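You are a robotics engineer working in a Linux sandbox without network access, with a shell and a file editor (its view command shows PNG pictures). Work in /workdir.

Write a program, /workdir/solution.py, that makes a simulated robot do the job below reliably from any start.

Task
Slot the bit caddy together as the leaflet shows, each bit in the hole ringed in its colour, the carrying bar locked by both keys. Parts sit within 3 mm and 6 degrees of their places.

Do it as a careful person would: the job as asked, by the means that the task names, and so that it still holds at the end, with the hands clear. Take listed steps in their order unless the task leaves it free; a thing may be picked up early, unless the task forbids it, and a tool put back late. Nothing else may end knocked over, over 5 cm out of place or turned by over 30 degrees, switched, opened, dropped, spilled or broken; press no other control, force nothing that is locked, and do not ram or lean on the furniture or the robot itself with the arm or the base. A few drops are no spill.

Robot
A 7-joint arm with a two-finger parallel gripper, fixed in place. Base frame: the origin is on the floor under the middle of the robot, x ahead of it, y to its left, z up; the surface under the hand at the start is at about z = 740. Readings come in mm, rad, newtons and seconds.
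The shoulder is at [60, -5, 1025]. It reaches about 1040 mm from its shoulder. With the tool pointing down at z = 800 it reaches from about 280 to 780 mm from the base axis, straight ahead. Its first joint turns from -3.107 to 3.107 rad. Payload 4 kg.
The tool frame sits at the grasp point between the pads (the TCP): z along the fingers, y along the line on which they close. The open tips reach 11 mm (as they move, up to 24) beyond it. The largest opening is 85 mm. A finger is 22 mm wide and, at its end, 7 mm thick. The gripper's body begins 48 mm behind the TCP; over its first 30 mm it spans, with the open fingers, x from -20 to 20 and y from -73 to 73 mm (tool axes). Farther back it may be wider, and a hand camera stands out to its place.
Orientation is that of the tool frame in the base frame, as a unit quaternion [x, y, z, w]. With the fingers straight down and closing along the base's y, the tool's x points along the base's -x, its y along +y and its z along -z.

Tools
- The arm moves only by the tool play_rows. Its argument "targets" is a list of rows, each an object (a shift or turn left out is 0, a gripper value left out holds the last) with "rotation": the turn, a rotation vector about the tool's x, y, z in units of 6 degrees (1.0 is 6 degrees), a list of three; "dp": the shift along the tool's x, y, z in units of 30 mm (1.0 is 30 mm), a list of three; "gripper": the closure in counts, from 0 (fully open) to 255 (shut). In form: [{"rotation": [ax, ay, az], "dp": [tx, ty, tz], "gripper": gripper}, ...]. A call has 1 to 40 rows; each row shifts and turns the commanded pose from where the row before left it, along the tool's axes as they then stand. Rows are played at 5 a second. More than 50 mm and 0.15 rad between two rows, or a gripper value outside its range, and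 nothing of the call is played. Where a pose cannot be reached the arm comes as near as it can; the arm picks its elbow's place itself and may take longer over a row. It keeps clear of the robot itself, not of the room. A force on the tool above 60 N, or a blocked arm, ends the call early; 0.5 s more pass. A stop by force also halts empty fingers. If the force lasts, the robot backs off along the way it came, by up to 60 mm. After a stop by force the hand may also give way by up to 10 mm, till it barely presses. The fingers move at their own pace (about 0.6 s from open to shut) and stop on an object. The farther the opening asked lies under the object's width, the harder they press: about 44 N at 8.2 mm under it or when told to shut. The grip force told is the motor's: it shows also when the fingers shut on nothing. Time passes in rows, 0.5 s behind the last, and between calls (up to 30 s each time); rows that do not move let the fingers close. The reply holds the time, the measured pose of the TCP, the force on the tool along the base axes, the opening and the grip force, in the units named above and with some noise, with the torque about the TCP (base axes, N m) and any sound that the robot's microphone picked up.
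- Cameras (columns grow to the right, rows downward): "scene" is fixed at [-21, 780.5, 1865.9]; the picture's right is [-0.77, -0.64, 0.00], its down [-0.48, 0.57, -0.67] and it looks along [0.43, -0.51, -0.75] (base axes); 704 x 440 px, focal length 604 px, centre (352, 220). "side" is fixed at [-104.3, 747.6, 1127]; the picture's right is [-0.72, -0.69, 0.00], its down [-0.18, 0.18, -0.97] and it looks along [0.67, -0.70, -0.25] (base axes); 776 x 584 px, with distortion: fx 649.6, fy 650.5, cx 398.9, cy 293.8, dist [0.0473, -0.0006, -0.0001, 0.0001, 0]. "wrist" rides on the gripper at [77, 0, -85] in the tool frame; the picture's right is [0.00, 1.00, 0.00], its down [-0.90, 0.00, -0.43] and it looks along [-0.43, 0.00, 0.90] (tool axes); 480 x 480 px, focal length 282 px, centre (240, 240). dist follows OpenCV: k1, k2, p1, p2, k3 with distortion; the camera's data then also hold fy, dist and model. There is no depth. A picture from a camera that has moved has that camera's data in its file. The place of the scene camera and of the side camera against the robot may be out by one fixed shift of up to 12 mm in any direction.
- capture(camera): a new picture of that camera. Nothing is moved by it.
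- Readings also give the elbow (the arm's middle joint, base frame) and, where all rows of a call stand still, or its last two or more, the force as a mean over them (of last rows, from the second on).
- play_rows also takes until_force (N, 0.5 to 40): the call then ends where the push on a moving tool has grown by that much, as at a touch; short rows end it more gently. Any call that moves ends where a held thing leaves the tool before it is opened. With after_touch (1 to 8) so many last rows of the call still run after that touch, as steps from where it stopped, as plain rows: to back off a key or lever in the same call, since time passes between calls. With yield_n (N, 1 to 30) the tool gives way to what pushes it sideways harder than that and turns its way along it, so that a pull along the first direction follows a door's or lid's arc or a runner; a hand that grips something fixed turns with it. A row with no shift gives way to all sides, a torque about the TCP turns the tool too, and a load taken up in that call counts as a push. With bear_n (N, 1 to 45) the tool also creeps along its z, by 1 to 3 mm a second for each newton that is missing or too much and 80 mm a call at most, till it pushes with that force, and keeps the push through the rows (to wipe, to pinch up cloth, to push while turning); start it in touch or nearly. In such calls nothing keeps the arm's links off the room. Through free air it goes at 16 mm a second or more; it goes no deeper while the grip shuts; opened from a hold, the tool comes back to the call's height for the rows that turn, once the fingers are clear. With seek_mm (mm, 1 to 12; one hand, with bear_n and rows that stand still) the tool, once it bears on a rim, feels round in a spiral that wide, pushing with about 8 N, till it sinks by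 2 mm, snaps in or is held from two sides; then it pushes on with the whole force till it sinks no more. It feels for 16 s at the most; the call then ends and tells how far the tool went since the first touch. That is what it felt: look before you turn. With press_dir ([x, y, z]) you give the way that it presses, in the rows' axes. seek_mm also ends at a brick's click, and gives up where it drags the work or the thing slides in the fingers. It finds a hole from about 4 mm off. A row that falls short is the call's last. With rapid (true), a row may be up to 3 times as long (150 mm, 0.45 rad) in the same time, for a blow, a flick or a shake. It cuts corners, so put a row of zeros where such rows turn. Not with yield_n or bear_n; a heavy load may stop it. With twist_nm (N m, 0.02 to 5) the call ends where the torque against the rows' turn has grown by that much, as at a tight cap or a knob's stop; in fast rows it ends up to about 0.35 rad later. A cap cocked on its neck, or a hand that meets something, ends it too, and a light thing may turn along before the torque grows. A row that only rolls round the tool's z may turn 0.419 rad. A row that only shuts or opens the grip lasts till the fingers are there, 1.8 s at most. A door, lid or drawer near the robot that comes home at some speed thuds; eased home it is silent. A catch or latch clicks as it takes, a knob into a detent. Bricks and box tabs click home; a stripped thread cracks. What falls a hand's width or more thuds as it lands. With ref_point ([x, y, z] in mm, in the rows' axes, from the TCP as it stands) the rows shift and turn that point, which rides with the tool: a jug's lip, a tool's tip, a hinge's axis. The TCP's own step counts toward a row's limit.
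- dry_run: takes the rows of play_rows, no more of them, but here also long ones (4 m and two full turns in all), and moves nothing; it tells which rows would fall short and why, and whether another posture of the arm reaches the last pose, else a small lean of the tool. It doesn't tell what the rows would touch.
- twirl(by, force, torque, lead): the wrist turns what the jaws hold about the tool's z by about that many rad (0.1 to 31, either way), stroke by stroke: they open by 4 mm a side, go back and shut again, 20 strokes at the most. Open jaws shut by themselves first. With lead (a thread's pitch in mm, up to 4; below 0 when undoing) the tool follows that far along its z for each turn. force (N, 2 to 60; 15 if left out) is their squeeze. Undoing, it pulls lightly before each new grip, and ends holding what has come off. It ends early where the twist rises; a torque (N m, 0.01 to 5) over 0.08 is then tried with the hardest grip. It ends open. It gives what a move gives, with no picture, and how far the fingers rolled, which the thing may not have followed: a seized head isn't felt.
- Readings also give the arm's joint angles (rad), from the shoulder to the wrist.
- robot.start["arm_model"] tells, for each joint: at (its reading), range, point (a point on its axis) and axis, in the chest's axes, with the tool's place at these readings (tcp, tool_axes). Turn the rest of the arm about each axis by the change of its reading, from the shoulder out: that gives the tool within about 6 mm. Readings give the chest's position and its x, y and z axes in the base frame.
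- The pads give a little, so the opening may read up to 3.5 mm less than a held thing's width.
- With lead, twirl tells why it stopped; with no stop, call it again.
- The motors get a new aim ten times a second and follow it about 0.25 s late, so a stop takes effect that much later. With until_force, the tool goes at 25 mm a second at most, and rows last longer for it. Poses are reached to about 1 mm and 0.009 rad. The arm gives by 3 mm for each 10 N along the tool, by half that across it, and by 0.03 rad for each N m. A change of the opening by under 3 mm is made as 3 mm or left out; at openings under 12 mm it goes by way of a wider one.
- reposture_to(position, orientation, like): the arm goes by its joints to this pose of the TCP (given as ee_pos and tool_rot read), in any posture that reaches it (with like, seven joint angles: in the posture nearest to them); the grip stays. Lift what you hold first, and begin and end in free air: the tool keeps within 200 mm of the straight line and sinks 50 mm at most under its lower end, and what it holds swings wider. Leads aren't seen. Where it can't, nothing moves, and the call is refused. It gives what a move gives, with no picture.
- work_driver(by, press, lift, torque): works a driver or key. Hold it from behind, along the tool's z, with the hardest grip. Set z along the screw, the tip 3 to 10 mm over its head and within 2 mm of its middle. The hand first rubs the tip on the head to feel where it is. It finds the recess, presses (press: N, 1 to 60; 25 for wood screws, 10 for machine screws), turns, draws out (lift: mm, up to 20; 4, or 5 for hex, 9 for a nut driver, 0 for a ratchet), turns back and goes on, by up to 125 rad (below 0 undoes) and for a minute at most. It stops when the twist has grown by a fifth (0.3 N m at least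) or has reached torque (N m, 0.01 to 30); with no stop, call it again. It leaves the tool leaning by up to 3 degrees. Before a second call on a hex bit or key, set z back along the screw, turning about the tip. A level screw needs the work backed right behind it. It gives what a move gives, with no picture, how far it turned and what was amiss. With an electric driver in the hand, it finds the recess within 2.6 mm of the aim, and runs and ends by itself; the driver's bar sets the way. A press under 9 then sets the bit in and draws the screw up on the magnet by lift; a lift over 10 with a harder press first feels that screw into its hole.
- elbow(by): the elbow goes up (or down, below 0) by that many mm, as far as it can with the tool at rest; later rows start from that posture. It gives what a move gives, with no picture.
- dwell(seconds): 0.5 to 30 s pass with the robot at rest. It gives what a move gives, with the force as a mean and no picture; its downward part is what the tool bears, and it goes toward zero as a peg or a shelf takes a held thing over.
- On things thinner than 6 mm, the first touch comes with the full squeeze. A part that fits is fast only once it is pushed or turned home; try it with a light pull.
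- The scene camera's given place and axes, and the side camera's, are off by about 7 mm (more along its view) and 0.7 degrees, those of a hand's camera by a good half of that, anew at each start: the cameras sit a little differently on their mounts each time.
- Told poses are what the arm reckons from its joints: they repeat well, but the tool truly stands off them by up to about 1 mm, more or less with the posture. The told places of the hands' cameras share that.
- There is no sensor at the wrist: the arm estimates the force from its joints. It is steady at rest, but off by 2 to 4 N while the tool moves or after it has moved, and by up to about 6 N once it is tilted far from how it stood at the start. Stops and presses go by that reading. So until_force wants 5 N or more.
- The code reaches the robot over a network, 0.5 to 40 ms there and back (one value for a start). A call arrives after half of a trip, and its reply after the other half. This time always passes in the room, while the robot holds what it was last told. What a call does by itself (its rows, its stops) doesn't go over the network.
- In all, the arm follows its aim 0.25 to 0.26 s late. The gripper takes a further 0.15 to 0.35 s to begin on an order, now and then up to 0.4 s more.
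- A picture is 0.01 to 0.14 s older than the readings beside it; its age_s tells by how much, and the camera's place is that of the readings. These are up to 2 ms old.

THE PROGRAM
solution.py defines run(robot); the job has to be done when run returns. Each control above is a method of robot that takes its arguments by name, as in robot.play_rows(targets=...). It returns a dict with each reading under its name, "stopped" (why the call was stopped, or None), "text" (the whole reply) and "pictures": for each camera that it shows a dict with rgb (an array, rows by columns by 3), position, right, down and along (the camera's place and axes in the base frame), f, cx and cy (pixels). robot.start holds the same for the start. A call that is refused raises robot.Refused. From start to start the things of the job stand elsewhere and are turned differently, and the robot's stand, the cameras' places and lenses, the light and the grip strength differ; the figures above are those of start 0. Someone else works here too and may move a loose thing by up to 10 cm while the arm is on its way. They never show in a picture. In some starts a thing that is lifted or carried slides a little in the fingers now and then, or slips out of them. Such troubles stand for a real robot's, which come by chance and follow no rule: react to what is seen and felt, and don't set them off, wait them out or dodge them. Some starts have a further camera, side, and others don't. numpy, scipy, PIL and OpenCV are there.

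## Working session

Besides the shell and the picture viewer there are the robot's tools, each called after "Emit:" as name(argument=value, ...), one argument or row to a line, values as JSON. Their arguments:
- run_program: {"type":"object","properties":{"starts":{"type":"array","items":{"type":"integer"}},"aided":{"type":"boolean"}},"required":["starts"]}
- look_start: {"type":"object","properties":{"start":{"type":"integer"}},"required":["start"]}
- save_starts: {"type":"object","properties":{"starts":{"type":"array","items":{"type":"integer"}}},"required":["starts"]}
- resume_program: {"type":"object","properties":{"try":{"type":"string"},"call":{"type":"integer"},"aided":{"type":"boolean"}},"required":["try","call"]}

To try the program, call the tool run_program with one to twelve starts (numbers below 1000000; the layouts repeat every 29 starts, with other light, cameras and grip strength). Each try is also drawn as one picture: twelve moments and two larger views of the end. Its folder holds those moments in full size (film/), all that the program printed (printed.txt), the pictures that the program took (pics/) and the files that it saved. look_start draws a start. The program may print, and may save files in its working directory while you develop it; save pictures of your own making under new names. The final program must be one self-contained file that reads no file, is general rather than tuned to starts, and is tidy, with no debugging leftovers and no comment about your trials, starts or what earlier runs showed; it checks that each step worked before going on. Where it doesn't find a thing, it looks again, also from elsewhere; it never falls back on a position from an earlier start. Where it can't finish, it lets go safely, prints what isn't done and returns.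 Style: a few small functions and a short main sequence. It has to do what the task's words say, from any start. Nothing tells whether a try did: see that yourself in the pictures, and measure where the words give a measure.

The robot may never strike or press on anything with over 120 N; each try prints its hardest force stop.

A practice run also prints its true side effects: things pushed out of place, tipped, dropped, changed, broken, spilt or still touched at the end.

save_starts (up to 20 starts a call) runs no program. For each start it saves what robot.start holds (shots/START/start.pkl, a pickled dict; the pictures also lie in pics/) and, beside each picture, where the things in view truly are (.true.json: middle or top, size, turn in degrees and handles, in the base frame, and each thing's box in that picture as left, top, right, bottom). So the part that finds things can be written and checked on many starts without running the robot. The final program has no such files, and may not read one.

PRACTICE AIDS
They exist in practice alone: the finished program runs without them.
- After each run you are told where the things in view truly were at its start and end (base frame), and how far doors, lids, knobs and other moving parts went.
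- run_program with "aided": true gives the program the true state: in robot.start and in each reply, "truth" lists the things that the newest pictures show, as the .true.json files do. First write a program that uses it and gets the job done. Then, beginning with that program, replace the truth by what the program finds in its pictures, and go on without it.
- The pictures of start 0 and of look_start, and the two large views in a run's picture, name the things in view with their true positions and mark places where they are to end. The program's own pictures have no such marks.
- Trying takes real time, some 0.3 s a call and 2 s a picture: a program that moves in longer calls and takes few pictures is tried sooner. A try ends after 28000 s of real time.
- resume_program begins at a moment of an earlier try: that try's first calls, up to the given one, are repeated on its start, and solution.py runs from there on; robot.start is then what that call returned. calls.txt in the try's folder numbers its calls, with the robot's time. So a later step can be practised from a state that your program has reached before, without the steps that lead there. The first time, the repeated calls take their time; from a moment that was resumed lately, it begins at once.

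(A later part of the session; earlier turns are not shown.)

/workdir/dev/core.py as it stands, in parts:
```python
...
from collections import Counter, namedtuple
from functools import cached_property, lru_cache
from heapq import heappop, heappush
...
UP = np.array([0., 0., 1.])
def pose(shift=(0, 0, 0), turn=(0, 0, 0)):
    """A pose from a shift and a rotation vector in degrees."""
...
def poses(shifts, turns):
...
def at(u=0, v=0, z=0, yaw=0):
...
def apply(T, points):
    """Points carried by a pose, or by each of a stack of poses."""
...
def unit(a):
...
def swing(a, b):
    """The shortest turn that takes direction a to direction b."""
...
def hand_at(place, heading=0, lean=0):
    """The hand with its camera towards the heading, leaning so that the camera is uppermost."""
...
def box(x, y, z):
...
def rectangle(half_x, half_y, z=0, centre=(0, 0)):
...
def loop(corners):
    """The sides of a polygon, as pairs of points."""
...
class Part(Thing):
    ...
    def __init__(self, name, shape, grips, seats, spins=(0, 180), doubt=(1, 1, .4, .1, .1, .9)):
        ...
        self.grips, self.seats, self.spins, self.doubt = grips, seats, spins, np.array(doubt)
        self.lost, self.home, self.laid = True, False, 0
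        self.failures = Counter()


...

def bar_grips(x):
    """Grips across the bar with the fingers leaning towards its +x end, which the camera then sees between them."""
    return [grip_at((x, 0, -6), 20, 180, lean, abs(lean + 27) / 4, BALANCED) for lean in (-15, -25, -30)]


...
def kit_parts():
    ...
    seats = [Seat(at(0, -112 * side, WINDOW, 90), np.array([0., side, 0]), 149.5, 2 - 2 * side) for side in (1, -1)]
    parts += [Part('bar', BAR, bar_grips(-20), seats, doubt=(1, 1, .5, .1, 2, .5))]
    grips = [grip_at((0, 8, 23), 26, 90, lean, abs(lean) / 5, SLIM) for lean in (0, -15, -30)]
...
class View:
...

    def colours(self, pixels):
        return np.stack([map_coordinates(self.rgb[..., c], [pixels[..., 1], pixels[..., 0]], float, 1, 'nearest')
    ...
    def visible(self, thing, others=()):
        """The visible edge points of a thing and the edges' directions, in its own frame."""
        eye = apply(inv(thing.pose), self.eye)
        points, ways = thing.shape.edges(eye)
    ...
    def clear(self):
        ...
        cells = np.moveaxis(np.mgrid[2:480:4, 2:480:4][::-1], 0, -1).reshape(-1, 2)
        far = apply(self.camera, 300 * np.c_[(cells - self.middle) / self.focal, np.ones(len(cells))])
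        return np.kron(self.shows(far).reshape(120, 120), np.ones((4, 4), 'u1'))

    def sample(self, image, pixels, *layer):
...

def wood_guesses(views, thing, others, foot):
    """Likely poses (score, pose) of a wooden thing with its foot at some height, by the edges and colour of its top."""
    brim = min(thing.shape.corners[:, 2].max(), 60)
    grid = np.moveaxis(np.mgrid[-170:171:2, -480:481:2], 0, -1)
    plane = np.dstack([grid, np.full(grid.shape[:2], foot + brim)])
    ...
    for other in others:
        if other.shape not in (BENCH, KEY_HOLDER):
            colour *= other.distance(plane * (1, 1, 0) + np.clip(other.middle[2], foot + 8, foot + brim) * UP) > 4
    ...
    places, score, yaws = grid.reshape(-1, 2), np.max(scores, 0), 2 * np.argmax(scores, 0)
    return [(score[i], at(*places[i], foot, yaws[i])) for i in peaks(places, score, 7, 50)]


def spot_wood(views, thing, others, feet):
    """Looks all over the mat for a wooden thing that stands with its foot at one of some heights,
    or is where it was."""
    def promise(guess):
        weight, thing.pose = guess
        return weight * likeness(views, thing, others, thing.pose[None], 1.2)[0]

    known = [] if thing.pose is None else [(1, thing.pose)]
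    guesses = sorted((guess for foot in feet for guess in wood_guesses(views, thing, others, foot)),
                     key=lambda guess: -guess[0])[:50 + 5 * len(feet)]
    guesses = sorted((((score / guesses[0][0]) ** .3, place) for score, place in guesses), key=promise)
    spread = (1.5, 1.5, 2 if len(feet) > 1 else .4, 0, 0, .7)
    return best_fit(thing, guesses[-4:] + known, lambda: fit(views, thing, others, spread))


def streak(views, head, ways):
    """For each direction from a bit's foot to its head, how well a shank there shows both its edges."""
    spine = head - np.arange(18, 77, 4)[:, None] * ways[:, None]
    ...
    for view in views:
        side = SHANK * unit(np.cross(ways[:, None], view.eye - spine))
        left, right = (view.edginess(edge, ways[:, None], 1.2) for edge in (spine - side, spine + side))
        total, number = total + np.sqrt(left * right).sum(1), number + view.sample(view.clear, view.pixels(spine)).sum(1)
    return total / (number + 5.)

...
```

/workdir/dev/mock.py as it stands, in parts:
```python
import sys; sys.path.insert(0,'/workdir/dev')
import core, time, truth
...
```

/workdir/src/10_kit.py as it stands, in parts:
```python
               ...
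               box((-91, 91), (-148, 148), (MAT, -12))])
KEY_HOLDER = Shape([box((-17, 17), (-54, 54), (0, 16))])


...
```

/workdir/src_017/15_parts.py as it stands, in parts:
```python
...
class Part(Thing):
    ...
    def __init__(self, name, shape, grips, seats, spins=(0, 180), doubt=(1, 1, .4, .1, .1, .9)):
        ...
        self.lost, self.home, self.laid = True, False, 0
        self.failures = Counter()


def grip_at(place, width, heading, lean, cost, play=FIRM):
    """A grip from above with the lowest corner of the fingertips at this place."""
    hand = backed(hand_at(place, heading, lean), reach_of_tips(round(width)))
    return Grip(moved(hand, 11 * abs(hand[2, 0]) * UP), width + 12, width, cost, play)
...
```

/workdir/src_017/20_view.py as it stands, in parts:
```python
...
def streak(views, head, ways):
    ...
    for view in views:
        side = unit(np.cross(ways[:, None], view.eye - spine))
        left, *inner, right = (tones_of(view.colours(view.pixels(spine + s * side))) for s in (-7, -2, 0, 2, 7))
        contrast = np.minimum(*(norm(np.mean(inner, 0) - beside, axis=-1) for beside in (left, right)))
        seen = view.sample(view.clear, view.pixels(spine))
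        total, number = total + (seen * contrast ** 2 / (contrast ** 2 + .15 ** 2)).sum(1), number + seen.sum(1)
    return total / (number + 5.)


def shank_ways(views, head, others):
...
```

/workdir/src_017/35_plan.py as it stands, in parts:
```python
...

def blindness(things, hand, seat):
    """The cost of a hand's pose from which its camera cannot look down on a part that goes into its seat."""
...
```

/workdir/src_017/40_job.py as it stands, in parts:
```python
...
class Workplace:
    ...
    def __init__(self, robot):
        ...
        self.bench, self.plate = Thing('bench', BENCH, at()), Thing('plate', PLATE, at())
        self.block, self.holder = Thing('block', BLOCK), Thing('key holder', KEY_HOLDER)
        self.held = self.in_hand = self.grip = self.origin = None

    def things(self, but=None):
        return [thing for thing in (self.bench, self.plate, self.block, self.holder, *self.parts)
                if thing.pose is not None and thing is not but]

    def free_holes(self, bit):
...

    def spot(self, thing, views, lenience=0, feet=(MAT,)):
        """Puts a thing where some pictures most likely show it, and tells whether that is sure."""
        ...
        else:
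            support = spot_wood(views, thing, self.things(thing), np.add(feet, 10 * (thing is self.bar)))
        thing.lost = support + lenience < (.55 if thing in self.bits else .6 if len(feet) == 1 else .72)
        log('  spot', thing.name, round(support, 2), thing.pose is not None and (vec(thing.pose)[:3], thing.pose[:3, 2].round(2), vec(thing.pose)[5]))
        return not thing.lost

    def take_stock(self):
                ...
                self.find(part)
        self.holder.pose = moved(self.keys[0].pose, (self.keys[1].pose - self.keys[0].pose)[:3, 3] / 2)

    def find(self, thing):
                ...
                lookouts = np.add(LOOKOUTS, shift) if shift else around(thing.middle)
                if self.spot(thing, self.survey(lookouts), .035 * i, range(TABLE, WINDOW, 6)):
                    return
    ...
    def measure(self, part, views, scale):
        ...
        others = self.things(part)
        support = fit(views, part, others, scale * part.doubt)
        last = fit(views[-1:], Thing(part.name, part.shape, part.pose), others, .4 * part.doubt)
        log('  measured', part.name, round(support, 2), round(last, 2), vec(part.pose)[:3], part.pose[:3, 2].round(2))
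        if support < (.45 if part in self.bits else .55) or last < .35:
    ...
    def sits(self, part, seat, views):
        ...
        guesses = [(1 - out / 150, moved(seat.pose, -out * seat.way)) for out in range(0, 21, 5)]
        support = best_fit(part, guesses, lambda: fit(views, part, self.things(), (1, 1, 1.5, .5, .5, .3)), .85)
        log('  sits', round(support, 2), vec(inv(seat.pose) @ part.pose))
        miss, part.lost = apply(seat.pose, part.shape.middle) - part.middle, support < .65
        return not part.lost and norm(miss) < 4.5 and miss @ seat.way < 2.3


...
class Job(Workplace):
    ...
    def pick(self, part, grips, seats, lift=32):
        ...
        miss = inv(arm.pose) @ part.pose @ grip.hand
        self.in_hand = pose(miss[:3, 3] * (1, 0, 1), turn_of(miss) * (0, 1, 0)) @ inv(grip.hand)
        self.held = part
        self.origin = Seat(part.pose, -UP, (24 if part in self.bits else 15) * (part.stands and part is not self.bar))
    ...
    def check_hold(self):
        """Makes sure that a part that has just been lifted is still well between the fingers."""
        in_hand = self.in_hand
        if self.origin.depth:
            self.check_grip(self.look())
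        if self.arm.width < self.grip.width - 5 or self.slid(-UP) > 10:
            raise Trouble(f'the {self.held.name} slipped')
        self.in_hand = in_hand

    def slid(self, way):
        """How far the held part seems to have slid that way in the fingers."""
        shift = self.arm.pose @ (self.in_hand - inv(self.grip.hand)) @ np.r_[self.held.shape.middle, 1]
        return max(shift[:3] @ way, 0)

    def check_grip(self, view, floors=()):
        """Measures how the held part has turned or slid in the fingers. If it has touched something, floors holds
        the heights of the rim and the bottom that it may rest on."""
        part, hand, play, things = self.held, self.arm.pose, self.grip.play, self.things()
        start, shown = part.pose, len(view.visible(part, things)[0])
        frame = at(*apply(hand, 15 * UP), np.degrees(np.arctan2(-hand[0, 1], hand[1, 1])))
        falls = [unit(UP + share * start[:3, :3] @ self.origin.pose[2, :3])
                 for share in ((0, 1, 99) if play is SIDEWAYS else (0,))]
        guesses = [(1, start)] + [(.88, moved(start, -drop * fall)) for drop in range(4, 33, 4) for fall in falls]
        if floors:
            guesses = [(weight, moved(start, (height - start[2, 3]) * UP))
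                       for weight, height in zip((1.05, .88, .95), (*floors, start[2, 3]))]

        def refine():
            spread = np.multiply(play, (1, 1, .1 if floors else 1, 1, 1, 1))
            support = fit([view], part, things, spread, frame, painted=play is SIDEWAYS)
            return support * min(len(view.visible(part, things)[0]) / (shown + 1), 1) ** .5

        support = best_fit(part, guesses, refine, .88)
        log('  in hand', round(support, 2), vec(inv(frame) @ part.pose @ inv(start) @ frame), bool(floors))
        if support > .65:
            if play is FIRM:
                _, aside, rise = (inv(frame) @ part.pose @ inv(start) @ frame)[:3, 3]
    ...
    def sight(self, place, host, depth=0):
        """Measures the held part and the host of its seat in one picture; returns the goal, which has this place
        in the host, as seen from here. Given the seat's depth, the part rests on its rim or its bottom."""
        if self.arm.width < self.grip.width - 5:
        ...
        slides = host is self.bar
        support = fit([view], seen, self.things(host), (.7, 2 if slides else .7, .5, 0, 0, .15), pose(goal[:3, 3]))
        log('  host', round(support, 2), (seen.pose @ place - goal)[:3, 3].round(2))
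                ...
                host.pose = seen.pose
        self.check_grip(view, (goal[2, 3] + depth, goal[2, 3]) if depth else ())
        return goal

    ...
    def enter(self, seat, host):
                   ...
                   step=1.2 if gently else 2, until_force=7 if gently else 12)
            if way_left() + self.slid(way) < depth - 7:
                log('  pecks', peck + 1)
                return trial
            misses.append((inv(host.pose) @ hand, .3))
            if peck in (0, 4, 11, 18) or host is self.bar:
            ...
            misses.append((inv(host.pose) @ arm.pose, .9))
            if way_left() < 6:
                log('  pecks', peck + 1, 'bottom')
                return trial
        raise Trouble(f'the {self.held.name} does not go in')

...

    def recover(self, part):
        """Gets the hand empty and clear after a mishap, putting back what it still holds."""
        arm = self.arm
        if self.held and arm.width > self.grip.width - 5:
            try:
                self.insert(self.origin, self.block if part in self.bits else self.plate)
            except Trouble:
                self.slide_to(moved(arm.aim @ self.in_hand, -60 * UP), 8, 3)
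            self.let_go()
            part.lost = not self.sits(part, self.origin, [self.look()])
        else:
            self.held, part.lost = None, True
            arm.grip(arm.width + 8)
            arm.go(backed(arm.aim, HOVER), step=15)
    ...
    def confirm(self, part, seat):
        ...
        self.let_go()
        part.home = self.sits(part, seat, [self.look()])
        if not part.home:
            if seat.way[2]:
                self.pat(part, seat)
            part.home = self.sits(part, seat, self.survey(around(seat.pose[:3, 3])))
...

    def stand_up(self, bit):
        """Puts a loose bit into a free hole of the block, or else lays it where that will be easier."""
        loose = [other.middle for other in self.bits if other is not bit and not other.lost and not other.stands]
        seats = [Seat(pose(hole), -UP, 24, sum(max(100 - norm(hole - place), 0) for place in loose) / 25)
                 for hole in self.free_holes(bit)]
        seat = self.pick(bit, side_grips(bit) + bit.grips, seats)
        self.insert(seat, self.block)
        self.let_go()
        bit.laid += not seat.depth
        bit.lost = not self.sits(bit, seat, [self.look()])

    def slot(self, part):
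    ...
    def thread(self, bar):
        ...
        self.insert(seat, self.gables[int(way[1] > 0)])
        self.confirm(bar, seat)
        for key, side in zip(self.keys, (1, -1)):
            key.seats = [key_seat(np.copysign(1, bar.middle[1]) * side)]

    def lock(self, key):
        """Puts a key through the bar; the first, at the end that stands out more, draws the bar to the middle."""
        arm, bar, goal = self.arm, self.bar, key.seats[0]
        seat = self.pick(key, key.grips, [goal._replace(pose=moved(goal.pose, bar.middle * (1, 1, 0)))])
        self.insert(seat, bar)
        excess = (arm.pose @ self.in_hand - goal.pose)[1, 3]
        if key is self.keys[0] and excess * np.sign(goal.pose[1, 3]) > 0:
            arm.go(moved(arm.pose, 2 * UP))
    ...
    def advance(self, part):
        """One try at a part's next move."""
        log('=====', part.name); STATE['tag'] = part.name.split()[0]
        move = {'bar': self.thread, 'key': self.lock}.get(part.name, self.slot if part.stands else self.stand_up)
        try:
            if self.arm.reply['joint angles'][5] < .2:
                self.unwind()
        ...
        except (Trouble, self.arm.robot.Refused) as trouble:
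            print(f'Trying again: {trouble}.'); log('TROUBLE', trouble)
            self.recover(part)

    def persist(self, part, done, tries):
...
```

```bash
cd /workdir; cat > dev/_v.py <<'E'
from off import *
ims=[]
for n in (112,113,114,115):
    v,t,W=get(303,n,'017'); ims.append((255*(v.rgb/255)**.8).astype('u1')[::-1,::-1])
for f in sorted(glob.glob('/workdir/runs/017_start303/v*_survey.pkl'))[6:8]:
    v=load(f); ims.append((255*(v.rgb/255)**.8).astype('u1')[::-1,::-1])
tile(ims,width=1460)
E
OMP_NUM_THREADS=1 python dev/_v.py; sed -n 536,548p runs/017_start303/log.txt | cut -c1-220
```

```text
  look v092_divider
   T held cross divider [19.6 -0.  31.6] 0
  in hand 0.92 [-0.1   0.17  0.69  0.   -0.01  0.03] False
 726.1 n23 [-33.4 -30.  217.4] e[ -4.9  26.  119.3][0.2 0.2 0.1] F[-0.  0.  0.] w0.0 q[-0.4  0.3 -0.3  1.7  0.   0.8  0.2]  stopped in row 17: the held thing left the tool; the commanded pose is now the measured one  
   T NEW cross divider [-87. -82.  -5.] 88.0 31
TROUBLE the arm was stopped on its way
 727.4 n2 [-33.5 -30.  217.5] e[ 0.5  0.1 -0.6][ 0.2  0.2 -0. ] F[0. 1. 1.] w8.2     
 728.7 n4 [-48.3 -30.1 259.9] e[ 1.1  0.  -0.5][ 0.2  0.2 -0. ] F[-1.  1.  0.] w8.2     
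 729.7 n2 [-48.4 -30.1 259.7] e[ 1.   0.  -0.7][ 0.2  0.2 -0. ] F[-1.  1.  0.] w8.2     
 731.4 n2 [-48.4 -30.1 259.8] e[ 1.   0.  -0.6][ 0.2  0.2 -0. ] F[-1.  1.  0.] w84.3     
 734.3 n12 [-139.9  148.7  161.6] e[0.5 0.3 0.8][0.2 0.3 0.1] F[-0.  1.  1.] w84.3 q[-0.   0.2 -0.4  2.2  0.5  0.4 -0.7]    
  look v093_divider
 736.5 n8 [-139.6  268.5  161.5] e[0.8 0.1 0.7][0.2 0.3 0.1] F[ 1. -1.  1.] w84.3     
```

View /tmp/a.png

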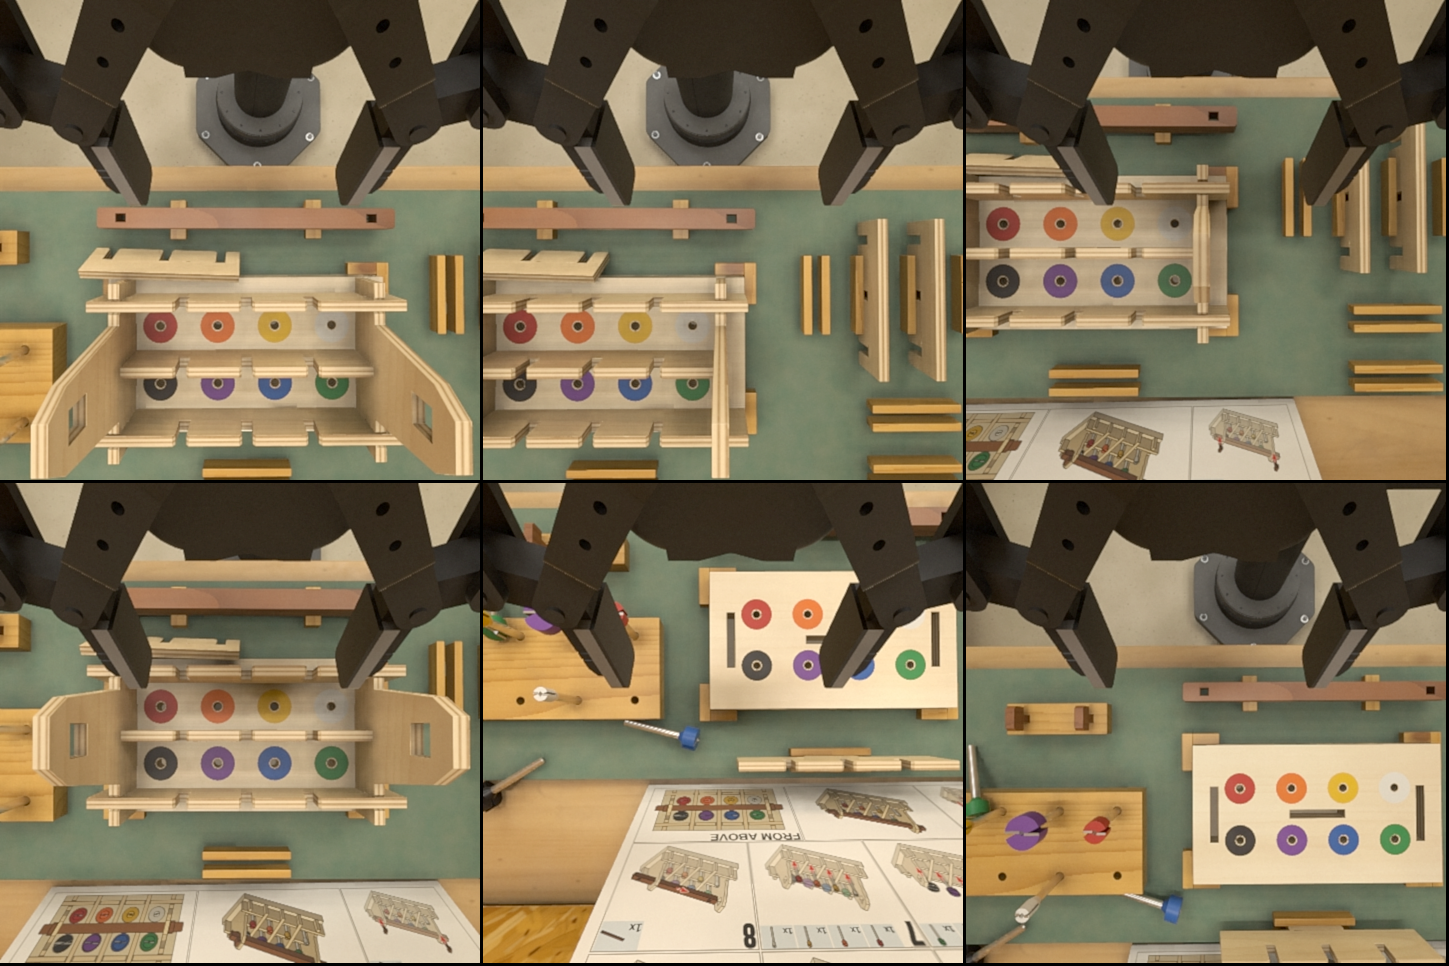

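```bash
cd /workdir; python -c "import mujoco" 2>&1 | tail -1; python -c "import pybullet" 2>&1 | tail -1
cat > dev/_v.py <<'E'
from off import *
# measure cleats, rests, key holder
def fitshape(views,make,place,x0,spread,W):
    t=Thing('x',make(*x0),place)
    class S: pass
    best=np.array(x0,float)
    for rnd in range(2):
        for i in range(len(best)):
            sc=[]
            for d in np.linspace(-spread,spread,11)/(1+2*rnd):
                x=best.copy(); x[i]+=d; t=Thing('x',make(*x),place); 
                r=[]
                for v in views:
                    P,n=v.outline(t,W)
                    if len(P):
                        px=v.pixels(apply(t.pose,P)); f,ok=v.match(px,n,2); r.append(ok*np.exp(-(((f-px)*n).sum(1)/.6)**2))
                sc.append((np.concatenate(r).mean(),d))
            best[i]+=max(sc)[1]
    return best.round(1),max(sc)[0].round(2)
V=[get(303,n,'017')[0] for n in (112,113,114,115)]
cle=lambda u,v,L,a,b,h: Shape([box((u-L,u+L),(v+s*a,v+s*b),(0,h)) for s in(1,-1)],[sd for s in(1,-1) for sd in loop(rectangle(L,(b-a)/2,h,(u,v+s*(a+b)/2)))],3)
print('cleat div',fitshape(V,cle,at(-55,209,MAT),(0,0,40,5.5,14,14),2.5,[]))
print('cleat ten',fitshape(V,cle,at(133,0,MAT,90),(0,0,40,5.5,14,14),2.5,[]))
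W=world(V[0]); bar=[w for w in W if w.name=='bar']
res=lambda u,v,c,a,b,h: Shape([box((u+s*c-a,u+s*c+a),(v-b,v+b),(0,h)) for s in(1,-1)],[sd for s in(1,-1) for sd in loop(rectangle(a,b,h,(u+s*c,v)))],2)
print('rests',fitshape(V,res,at(-133,0,MAT,90),(0,0,75,8,20,10),2.5,bar))
S=[load(f) for f in sorted(glob.glob('/workdir/runs/016_start290/v*_survey.pkl'))[6:12]]
K=sorted(glob.glob('/workdir/runs/016_start290/v*_key.pkl')); print(len(K))
ims=[]
for f in K:
    v=load(f); px=v.pixels(np.array([-105,-285,-8.]))
    if v.shows(np.array([[-105,-285,-8.]]))[0]: ims.append(draw(v,[Thing('h',Shape([box((-17,17),(-54,54),(0,16))],loop(rectangle(17,54,16))+loop(rectangle(5,5.5,16,(0,35)))),at(-105,-285,MAT))],scale=2,pad=15))
tile(ims[3:7],width=1300)
E
OMP_NUM_THREADS=1 python dev/_v.py
```

```text
ModuleNotFoundError: No module named 'pybullet'
cleat div (array([ 0.2, -0.5, 40. ,  5.2, 13.3, 14.2]), np.float64(0.76))
cleat ten (array([ 2. ,  0. , 42. ,  4.3, 14. , 13.3]), np.float64(0.77))
rests (array([-1.3,  0. , 72.5, 10.5, 19.8, 10.3]), np.float64(0.61))
12
```

View /tmp/a.png

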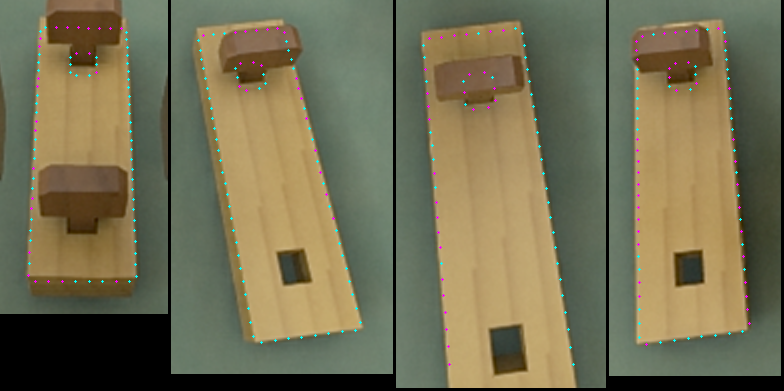

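```bash
cd /workdir
cat > build.sh <<'E'
#!/bin/bash
cd /workdir
if [ "$1" = final ]; then cat src/*.py | grep -v '^ *log(' > solution.py; else cat src/*.py dev/hooks.py ${1:+dev/$1.py} > solution.py; fi
cat src/*.py > dev/core.py
python -m py_compile solution.py && wc -l solution.py
E
cat > dev/_e.py <<'E'
import sys; sys.path.insert(0,'/workdir/dev')
from sub import sub
sub('10_kit.py',
"""KEY_HOLDER = Shape([box((-17, 17), (-54, 54), (0, 16))])
""",
'''

def battens(half_x, half_y, height, centres, lines=()):
    return Shape([np.vstack([rectangle(half_x, half_y, z, centre) for z in (0, height)]) for centre in centres],
                 [side for centre in centres for side in loop(rectangle(half_x, half_y, height, centre))] + [*lines])


# The racks that the wooden parts come in, from the part's foot.
CLEATS = battens(40, 4.25, 13.5, [(0, -9.25), (0, 9.25)])
KEY_HOLDER = battens(16.5, 19, 16, [(0, 0)], 3 * loop(rectangle(4.6, 5.1, 16)))
RESTS = battens(8, 20, -10, [(-75, 0), (75, 0)])
''')
sub('15_parts.py',
'''        self.lost, self.home, self.laid = True, False, 0
''','''        self.rack = Thing('rack', {BAR: RESTS, KEY: KEY_HOLDER}.get(shape, CLEATS))
        self.lost, self.home, self.laid = True, False, 0
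''',
'''def bar_grips(x):
    """Grips across the bar with the fingers leaning towards its +x end, which the camera then sees between them."""
    return [grip_at((x, 0, -6), 20, 180, lean, abs(lean + 27) / 4, BALANCED) for lean in (-15, -25, -30)]
''','''def fallen_grips(part):
    """Leaning grips on a board or key that has fallen over: across two opposite edges, or on its faces."""
    height, grips = part.shape.corners[:, 2].max(), []
    spots = {GABLE: [(0, 85, 70, 90)], KEY: [(0, 35, 26, 90)]}.get(part.shape, [(x, height / 2, height, 0) for x in (-18, 18)])
    for (x, z, width, heading), about, lean, depth in product(spots, (0, 180), (-45, -30, 30, 45, 55), (3, 1)):
        hand = hand_at((x, z, -depth), heading + about, lean) @ pose((np.copysign(11, lean), 0, -reach_of_tips(width)))
        grips.append(Grip(pose(turn=(90, 0, 0)) @ hand, width + 10, width, 6 - 2 * depth, SIDEWAYS))
    for x, (z, roll), lean in product((0, -21, 21), ((height - 23, 0), (23, 180)), (-45, -30, 0, 30, 45)):
        grip = grip_at((x, 0, 0), 9, 0, lean, abs(x) / 20)
        grips.append(grip._replace(hand=pose(z * UP, (roll, 0, 0)) @ grip.hand))
    return part.grips + [grip for grip in grips
                         if part.shape.distance(apply(grip.hand, hand_shape(grip.opening).skin)).min() > 3]


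def bar_grips(x):
    """Grips across the bar with the fingers leaning towards its +x end, which the camera then sees between them."""
    return [grip_at((x, 0, z), 20, 180, lean, abs(lean + 27) / 4 + z + 6, BALANCED)
            for lean in (-15, -25, -30) for z in (-6, 2)]
''',
"doubt=(1, 1, .5, .1, 2, .5))]","doubt=(3, 1, .5, .1, 2, .5))]")
sub('20_view.py',
'''        """The visible edge points of a thing and the edges' directions, in its own frame."""
''','''        """The visible edge points of a thing and the edges' directions, in its own frame."""
''',
'''    def colours(self, pixels):''','''    def rays(self, pixels):
        return np.c_[(pixels - self.middle) / self.focal, np.ones(len(pixels))] @ self.camera[:3, :3].T

    def colours(self, pixels):''',
'''        far = apply(self.camera, 300 * np.c_[(cells - self.middle) / self.focal, np.ones(len(cells))])
        return np.kron(self.shows(far).reshape(120, 120), np.ones((4, 4), 'u1'))
''','''        return np.kron(self.shows(self.eye + 300 * self.rays(cells)).reshape(120, 120), np.ones((4, 4), 'u1'))

    def without(self, things):
        """This view with the edges of some things blotted out."""
        view = copy(self)
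        view.clear, view.maps = self.clear.copy(), {}
        for thing in things:
            for pixel in self.pixels(apply(thing.pose, self.visible(thing, things)[0])):
                cv2.circle(view.clear, pixel.round().astype(int).tolist(), 3, 0, -1)
        return view
''',
'''def wood_guesses(views, thing, others, foot):
    """Likely poses (score, pose) of a wooden thing with its foot at some height, by the edges and colour of its top."""
    brim = min(thing.shape.corners[:, 2].max(), 60)
''','''def upright_guesses(views, thing, others):
    """Likely poses (weight, pose) of a wooden thing that stands on the mat, by the edges and colour of its top."""
    foot, brim = MAT + 10 * (thing.shape is BAR), min(thing.shape.corners[:, 2].max(), 60)
''',
"        if other.shape not in (BENCH, KEY_HOLDER):","        if other.name not in ('bench', 'rack'):",
'''    return [(score[i], at(*places[i], foot, yaws[i])) for i in peaks(places, score, 7, 50)]
''','''    return [((score[i] / score.max()) ** .3, at(*places[i], foot, yaws[i])) for i in peaks(places, score, 7, 55)]


def loose_edges(views, others):
    """Straight edges in space that the pictures agree on and that no known thing has, as poses with z along them."""
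    heights, found = box(*[range(TABLE, 150, 3)] * 2, (0,))[:, :2, None], []
    for view in views:
        neighbours = [other for other in views if 0 < norm(other.eye - view.eye) < 280]
        segments = cv2.createLineSegmentDetector().detect(cv2.cvtColor(view.rgb, cv2.COLOR_RGB2GRAY))[0]
        for pixels in segments.reshape(-1, 2, 2):
            length, rays = norm(pixels[1] - pixels[0]), view.rays(pixels)
            if length > 12 and view.sample(view.clear, np.linspace(*pixels, 9)).mean() > .6:
                ends = view.eye + rays * (heights - view.eye[2]) / rays[:, 2:]
                points, ways = np.linspace(ends[:, 0], ends[:, 1], 8)[1:-1], unit(ends[:, 1] - ends[:, 0])
                score = sum(other.edginess(points, ways, 1.2).mean(0) for other in neighbours)
                i = score.argmax()
                if min(other.distance(points[:, i]).mean() for other in others) > 3 and abs(ends[i, :, 0]).max() < 220:
                    found.append((score[i] * length ** .3, pose(ends[i].mean(0), swing(UP, ways[i]))))
    middles, scores = np.array([T[:3, 3] for _, T in found]).reshape(-1, 3), np.array([score for score, _ in found])
    return [found[i][1] for i in peaks(middles, scores, 12, 10)]


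def fallen_guesses(views, thing, others):
    """Likely poses (weight, pose) of a wooden thing that lies anyhow, with one of its edges on a loose edge."""
    views, (points, ways), guesses = [view.without(others) for view in views], thing.shape.lines, []
    marks, thin = inv(poses(points, swing(UP, ways))), slice(None, None, 1 + len(points) // 70)
    for edge in loose_edges(views, others):
        near = sorted(views, key=lambda view: norm(view.pixels(edge[:3, 3]) - view.middle))[:4]
        tried = []
        for roll, flip in product(range(0, 360, 10), (0, 180)):
            places = edge @ at(yaw=roll) @ pose(turn=(flip, 0, 0)) @ marks
            a, b = apply(places, points[thin]), apply(places, (points + ways)[thin])
            score = sum(view.edginess(a, b - a, 2.5).mean(1) for view in near) * (a[..., 2].min(1) > TABLE - 4)
            tried.append((score.max(), places[score.argmax()]))
        guesses += [(1, place) for _, place in sorted(tried, key=lambda t: -t[0])[:8]]
    return guesses


def room(thing, others):
    """1 for a thing that is clear of the others, 0 for one that lies deep in them."""
    skin = apply(thing.pose, thing.shape.skin)
    return np.clip(1.3 + min(other.distance(skin).min() for other in others if other.name != 'rack') / 10, 0, 1)
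''',
'''def spot_wood(views, thing, others, feet):
    """Looks all over the mat for a wooden thing that stands with its foot at one of some heights,
    or is where it was."""
    def promise(guess):
        weight, thing.pose = guess
        return weight * likeness(views, thing, others, thing.pose[None], 1.2)[0]

    known = [] if thing.pose is None else [(1, thing.pose)]
    guesses = sorted((guess for foot in feet for guess in wood_guesses(views, thing, others, foot)),
                     key=lambda guess: -guess[0])[:50 + 5 * len(feet)]
    guesses = sorted((((score / guesses[0][0]) ** .3, place) for score, place in guesses), key=promise)
    spread = (1.5, 1.5, 2 if len(feet) > 1 else .4, 0, 0, .7)
    return best_fit(thing, guesses[-4:] + known, lambda: fit(views, thing, others, spread))
''','''def spot_wood(views, thing, others, fallen):
    """Looks for a wooden thing that stands on the mat, is where it was or, if it may have fallen, lies anyhow."""
    def best(guesses, blur, n):
        def promise(guess):
            weight, thing.pose = guess
            return weight * likeness(views, thing, others, thing.pose[None], blur)[0] * room(thing, others) ** fallen
        return sorted(guesses, key=promise)[-n:]

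    def refine():
        if fallen:
            fit(views, thing, others, (2, 2, 2, 4, 3, 3))
        return fit(views, thing, others, (1, 1, 1, 1, 1, 1) if fallen else (1.5, 1.5, .4, 0, 0, .7)) * room(thing, others) ** fallen

    guesses = [] if thing.pose is None else [(1, thing.pose)]
    guesses += best(upright_guesses(views, thing, others), 1.2, 4)
    if fallen:
        guesses += best(fallen_guesses(views, thing, others), 2.5, 8)
    return best_fit(thing, guesses, refine)
''',
'''"""For each direction from a bit's foot to its head, how well a shank there shows both its edges."""''',
'''"""For each direction from a bit's foot to its head, how well a shank there shows, by its tone or its edges."""''',
'''        side = SHANK * unit(np.cross(ways[:, None], view.eye - spine))
        left, right = (view.edginess(edge, ways[:, None], 1.2) for edge in (spine - side, spine + side))
        total, number = total + np.sqrt(left * right).sum(1), number + view.sample(view.clear, view.pixels(spine)).sum(1)
''','''        side = unit(np.cross(ways[:, None], view.eye - spine))
        left, *inner, right = (tones_of(view.colours(view.pixels(spine + s * side))) for s in (-7, -2, 0, 2, 7))
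        contrast = np.minimum(*(norm(np.mean(inner, 0) - beside, axis=-1) for beside in (left, right)))
        edges = np.sqrt(np.prod([view.edginess(spine + s * side, ways[:, None], 1.2) for s in (-SHANK, SHANK)], axis=0))
        seen = view.sample(view.clear, view.pixels(spine))
        total += (seen * np.maximum(contrast ** 2 / (contrast ** 2 + .15 ** 2), edges)).sum(1)
        number += seen.sum(1)
''')
sub('00_geometry.py','from functools import','from copy import copy\nfrom functools import')
E
python dev/_e.py; cat dev/sub.py; cat dev/sim.py | head -20
```

```text
def sub(f,*pairs):
    f='/workdir/src/'+f; s=open(f).read()
    for a,b in zip(pairs[::2],pairs[1::2]):
        assert s.count(a)==1,(f,a,s.count(a))
        s=s.replace(a,b)
    open(f,'w').write(s)
from off import *
import truth
NOM=[at(-55,370,MAT),at(-55,425,MAT),at(133,0,MAT,90),at(70,310,MAT,90),at(130,310,MAT,90),at(-55,209,MAT),at(-55,262,MAT),at(-55,315,MAT)]+[at(*h,MAT) for h in ((65,-341),(-5,-279),(65,-217),(-5,-403),(-5,-217),(65,-403),(-5,-341),(65,-279))]+[at(-133,0,-14,90),at(-105,-250,MAT),at(-105,-320,MAT)]
def arm_of(s):
    o,yaw=truth.kit(s); a=Arm.__new__(Arm); a.base=inv(at(*o,yaw)); return a
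def nominal():
    P=kit_parts()
    for p,T in zip(P,NOM): p.pose=T
    return [Thing('bench',BENCH),Thing('plate',PLATE),Thing('block',BLOCK,at(30,-310,MAT))]+P,P
def desc(arm,h):
    s=arm.split(h); return f"h{s[5]:.0f}/l{norm(s[3:5]):.0f}/r{arm.overreach(h):.0f}"
```

```bash
cd /workdir; cat > dev/_e.py <<'E'
import sys; sys.path.insert(0,'/workdir/dev')
from sub import sub
sub('15_parts.py',
'''    spots = {GABLE: [(0, 85, 70, 90)], KEY: [(0, 35, 26, 90)]}.get(part.shape, [(x, height / 2, height, 0) for x in (-18, 18)])
''','''    spots = {GABLE: [(0, 85, 70, 90)], KEY: [(0, 35, 26, 90)]}.get(
        part.shape, [(x, height / 2, height, 0) for x in (-18, 18)])
''',
'''    for x, (z, roll), lean in product((0, -21, 21), ((height - 23, 0), (23, 180)), (-45, -30, 0, 30, 45)):
        grip = grip_at((x, 0, 0), 9, 0, lean, abs(x) / 20)
''','''    for (x, *_), (z, roll), lean in product(spots, ((height - 23, 0), (23, 180)), (-45, -30, 0, 30, 45)):
        grip = grip_at((x, 0, 0), 9, 0, lean, 1)
''')
sub('35_plan.py',
'''def blindness(''','''def rack_seats(arm, things, part, grips):
    """The seats of a fallen part in its rack: upright or, as a step towards that, on either end."""
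    seats, stood = [Seat(part.rack.pose, -UP, 15)], copy(part)
    for turn in (90, -90) if part.shape not in (GABLE, KEY) else ():
        stood.pose = part.rack.pose @ pose(part.shape.corners[:, 0].max() * UP, (0, turn, 0)) @ pose(-part.shape.middle)
        seats.append(Seat(stood.pose, -UP, 15, 5 + best_plan(arm, things, stood, grips, seats[:1]).cost / 2))
    return seats


def blindness(''')
sub('40_job.py',
'''        self.block, self.holder = Thing('block', BLOCK), Thing('key holder', KEY_HOLDER)
        self.held = self.in_hand = self.grip = self.origin = None

    def things(self, but=None):
        return [thing for thing in (self.bench, self.plate, self.block, self.holder, *self.parts)
                if thing.pose is not None and thing is not but]
''','''        self.block = Thing('block', BLOCK)
        self.fixtures = [self.bench, self.plate, self.block] + [part.rack for part in self.parts]
        self.held = self.grip = self.origin = None
        self.gripped = self.in_hand = None      # the held part's pose in the hand: as it was taken, and now

    def things(self, but=None):
        return [thing for thing in self.fixtures + self.parts if thing.pose is not None and thing is not but]
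''',
'''    def spot(self, thing, views, lenience=0, feet=(MAT,)):''','''    def spot(self, thing, views, lenience=0):''',
'''        else:
            support = spot_wood(views, thing, self.things(thing), np.add(feet, 10 * (thing is self.bar)))
        thing.lost = support + lenience < (.55 if thing in self.bits else .6 if len(feet) == 1 else .72)
''','''            enough = .55
        else:
            fallen = thing in self.parts and thing.rack.pose is not None
            support, enough = spot_wood(views, thing, self.things(thing), fallen), .72 if fallen else .6
            if thing is self.bar and support and thing.pose[2, 2] < 0:
                thing.pose = thing.pose @ pose(18 * UP, (180, 0, 0))
        thing.lost = support + lenience < enough
''',
'''        self.holder.pose = moved(self.keys[0].pose, (self.keys[1].pose - self.keys[0].pose)[:3, 3] / 2)
''','''            part.rack = self.block if part in self.bits else part.rack
            part.rack.pose = part.rack.pose if part in self.bits else part.pose
''',
'''.035 * i, range(TABLE, WINDOW, 6)):''','''.035 * i):''',
'''        support = fit(views, part, others, scale * part.doubt)
        last = fit(views[-1:], Thing(part.name, part.shape, part.pose), others, .4 * part.doubt)
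''','''        doubt = part.doubt if part.racked else np.maximum(part.doubt, (1, 1, 1, 1, 1, 0))
        support = fit(views, part, others, scale * doubt)
        last = fit(views[-1:], Thing(part.name, part.shape, part.pose), others, .4 * doubt)
''',
'''        support = best_fit(part, guesses, lambda: fit(views, part, self.things(), (1, 1, 1.5, .5, .5, .3)), .85)
''','''        spread = (5 if part is self.bar else 1, 1, 1.5, .5, .5, .3)
        support = best_fit(part, guesses, lambda: fit(views, part, self.things(), spread), .85)
''',
'''        return not part.lost and norm(miss) < 4.5 and miss @ seat.way < 2.3
''','''        if part is self.bar:
            return not part.lost and norm(miss[::2]) < 4.5 and abs(miss[1]) < 20
        return not part.lost and norm(miss) < 4.5 and miss @ seat.way < 2.3
''',
'''        self.in_hand = pose(miss[:3, 3] * (1, 0, 1), turn_of(miss) * (0, 1, 0)) @ inv(grip.hand)
''','''        self.gripped = self.in_hand = pose(miss[:3, 3] * (1, 0, 1), turn_of(miss) * (0, 1, 0)) @ inv(grip.hand)
''',
'''        in_hand = self.in_hand
        if self.origin.depth:
            self.check_grip(self.look())
        if self.arm.width < self.grip.width - 5 or self.slid(-UP) > 10:
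            raise Trouble(f'the {self.held.name} slipped')
        self.in_hand = in_hand
''','''        if self.origin.depth and self.held.failures.total() < 3:
            self.check_grip(self.look(), 32)
        if self.arm.width < self.grip.width - 5 or self.slid(-UP) > 10:
            raise Trouble(f'the {self.held.name} slipped')
        self.in_hand = self.gripped
''',
'''(self.in_hand - inv(self.grip.hand)) @ np.r_''','''(self.in_hand - self.gripped) @ np.r_''',
'''    def check_grip(self, view, floors=()):
        """Measures how the held part has turned or slid in the fingers. If it has touched something, floors holds
        the heights of the rim and the bottom that it may rest on."""
        part, hand, play, things = self.held, self.arm.pose, self.grip.play, self.things()
        start, shown = part.pose, len(view.visible(part, things)[0])
''','''    def check_grip(self, view, most=12, rim=None):
        """Measures how the held part has turned in the fingers or slid, up to so far or down to a rim's height."""
        part, start, hand, play, things = self.held, self.held.pose, self.arm.pose, self.grip.play, self.things()
''',
'''        guesses = [(1, start)] + [(.88, moved(start, -drop * fall)) for drop in range(4, 33, 4) for fall in falls]
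        if floors:
            guesses = [(weight, moved(start, (height - start[2, 3]) * UP))
                       for weight, height in zip((1.05, .88, .95), (*floors, start[2, 3]))]

        def refine():
            spread = np.multiply(play, (1, 1, .1 if floors else 1, 1, 1, 1))
            support = fit([view], part, things, spread, frame, painted=play is SIDEWAYS)
            return support * min(len(view.visible(part, things)[0]) / (shown + 1), 1) ** .5

        support = best_fit(part, guesses, refine, .88)
        log('  in hand', round(support, 2), vec(inv(frame) @ part.pose @ inv(start) @ frame), bool(floors))
        if support > .65:
''','''        guesses = [(1, start)] + [(.9, moved(start, -drop * fall)) for drop in range(4, most + 1, 4) for fall in falls]
        if rim is not None:
            guesses = [(1.1, moved(start, (rim - start[2, 3]) * UP)), (1, start)]

        def refine():
            spread = np.multiply(play, (1, 1, 1 if rim is None else .1, 1, 1, 1))
            support = fit([view], part, things, spread, frame, painted=play is SIDEWAYS)
            return np.sqrt(support * likeness([view], part, things, part.pose[None], 1.2)[0])

        support = best_fit(part, guesses, refine, .75)
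        log('  in hand', round(support, 2), vec(inv(frame) @ part.pose @ inv(start) @ frame), rim is not None)
        if support > .5:
''',
'''Given the seat's depth, the part rests on its rim or its bottom."""''','''Given the seat's depth, the part may rest on its rim."""''',
'''(.7, 2 if slides else .7, .5, 0, 0, .15)''','''(.7, 4 if slides else .7, .5, 0, 0, .15)''',
'''        self.check_grip(view, (goal[2, 3] + depth, goal[2, 3]) if depth else ())
''','''        self.check_grip(view, rim=goal[2, 3] + depth if depth else None)
''',
'''            if way_left() + self.slid(way) < depth - 7:
                log('  pecks', peck + 1)
                return trial
''','''            early = way_left() + self.slid(way) - depth
            if early < -6:
                log('  pecks', peck + 1)
                return trial
            if early > 12:
                self.in_hand = inv(arm.pose) @ moved(arm.pose @ self.in_hand, (way_left() - depth) * way)
                raise Trouble(f'the {self.held.name} has slid in the fingers')
''',
'''            if way_left() < 6:
                log('  pecks', peck + 1, 'bottom')
                return trial
''','',
'''    def recover(self, part):
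        """Gets the hand empty and clear after a mishap, putting back what it still holds."""
        arm = self.arm
        if self.held and arm.width > self.grip.width - 5:
            try:
                self.insert(self.origin, self.block if part in self.bits else self.plate)
            except Trouble:
                self.slide_to(moved(arm.aim @ self.in_hand, -60 * UP), 8, 3)
            self.let_go()
            part.lost = not self.sits(part, self.origin, [self.look()])
        else:
            self.held, part.lost = None, True
''','''    def put_back(self, part):
        """Returns the held part to where it was taken from, and lowers it till it rests."""
        arm, self.gripped = self.arm, self.in_hand
        if norm((arm.pose @ self.in_hand - self.origin.pose)[:3, 3]) > self.origin.depth:
            with suppress(Trouble):
                self.insert(self.origin, part.rack)
        if self.origin.way[2] and arm.width > self.grip.width - 5:
            arm.go(moved(arm.aim, -70 * UP), step=3, until_force=7)
        self.let_go()
        part.lost = not self.sits(part, self.origin, [self.look()])

    def recover(self, part):
        """Gets the hand empty and clear after a mishap."""
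        arm = self.arm
        if self.held and arm.width > self.grip.width - 5:
            self.put_back(part)
        else:
            if self.held:
                part.pose = arm.pose @ self.in_hand
            self.held, part.lost = None, True
''',
'''        part.home = self.sits(part, seat, [self.look()])
        if not part.home:
            if seat.way[2]:
''','''        part.home = seat.way[2] and self.sits(part, seat, [self.look()])
        if not part.home:
            if seat.way[2]:
''',
'''    def stand_up(self, bit):
        """Puts a loose bit into a free hole of the block, or else lays it where that will be easier."""
        loose = [other.middle for other in self.bits if other is not bit and not other.lost and not other.stands]
        seats = [Seat(pose(hole), -UP, 24, sum(max(100 - norm(hole - place), 0) for place in loose) / 25)
                 for hole in self.free_holes(bit)]
        seat = self.pick(bit, side_grips(bit) + bit.grips, seats)
        self.insert(seat, self.block)
        self.let_go()
        bit.laid += not seat.depth
        bit.lost = not self.sits(bit, seat, [self.look()])
''','''    def stand_up(self, part):
        """Stands a lying part in its rack or a free hole of the block, or else puts it where that will be easier."""
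        if part in self.bits:
            loose = [bit.middle for bit in self.bits if bit is not part and not bit.lost and not bit.stands]
            grips = side_grips(part) + part.grips
            seats = [Seat(pose(hole), -UP, 24, sum(max(100 - norm(hole - place), 0) for place in loose) / 25)
                     for hole in self.free_holes(part)]
        else:
            grips = fallen_grips(part)
            seats = rack_seats(self.arm, self.things(part), part, grips)
        seat = self.pick(part, grips, seats)
        self.insert(seat, part.rack)
        self.let_go()
        part.laid += not seat.depth
        part.lost = not self.sits(part, seat, [self.look()])
''',
'''        self.confirm(bar, seat)
        for key, side in zip(self.keys, (1, -1)):
            key.seats = [key_seat(np.copysign(1, bar.middle[1]) * side)]
''','''        self.confirm(bar, seat)
''',
'''        arm, bar, goal = self.arm, self.bar, key.seats[0]
''','''        arm, bar, first = self.arm, self.bar, self.keys[0]
        goal = key_seat(np.copysign(1, bar.middle[1] if key is first else -first.middle[1]))
''',
'''        if key is self.keys[0] and excess''','''        if key is first and excess''',
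'''        log('=====', part.name); STATE['tag'] = part.name.split()[0]
        move = {'bar': self.thread, 'key': self.lock}.get(part.name, self.slot if part.stands else self.stand_up)
''','''        log('=====', part.name)
        move = self.lock if part in self.keys else self.slot
        move = self.thread if part is self.bar else move if part.stands else self.stand_up
''',
'''            print(f'Trying again: {trouble}.'); log('TROUBLE', trouble)
''','''            print(f'Trying again: {trouble}.')
            log('TROUBLE', trouble)
''')
sub('15_parts.py',
'''        self.failures = Counter()
''','''        self.failures = Counter()

    @property
    def racked(self):
        return norm((self.pose - self.rack.pose)[:3, 3]) < 5 and self.stands
''')
sub('00_geometry.py','from copy import','from contextlib import suppress\nfrom copy import')
E
python dev/_e.py; python --version; grep -n "rack" src/40_job.py
```

```text
Python 3.13.15
21:        self.fixtures = [self.bench, self.plate, self.block] + [part.rack for part in self.parts]
143:            fallen = thing in self.parts and thing.rack.pose is not None
161:            part.rack = self.block if part in self.bits else part.rack
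162:            part.rack.pose = part.rack.pose if part in self.bits else part.pose
176:        doubt = part.doubt if part.racked else np.maximum(part.doubt, (1, 1, 1, 1, 1, 0))
401:                self.insert(self.origin, part.rack)
434:        """Stands a lying part in its rack or a free hole of the block, or else puts it where that will be easier."""
442:            seats = rack_seats(self.arm, self.things(part), part, grips)
444:        self.insert(seat, part.rack)
```

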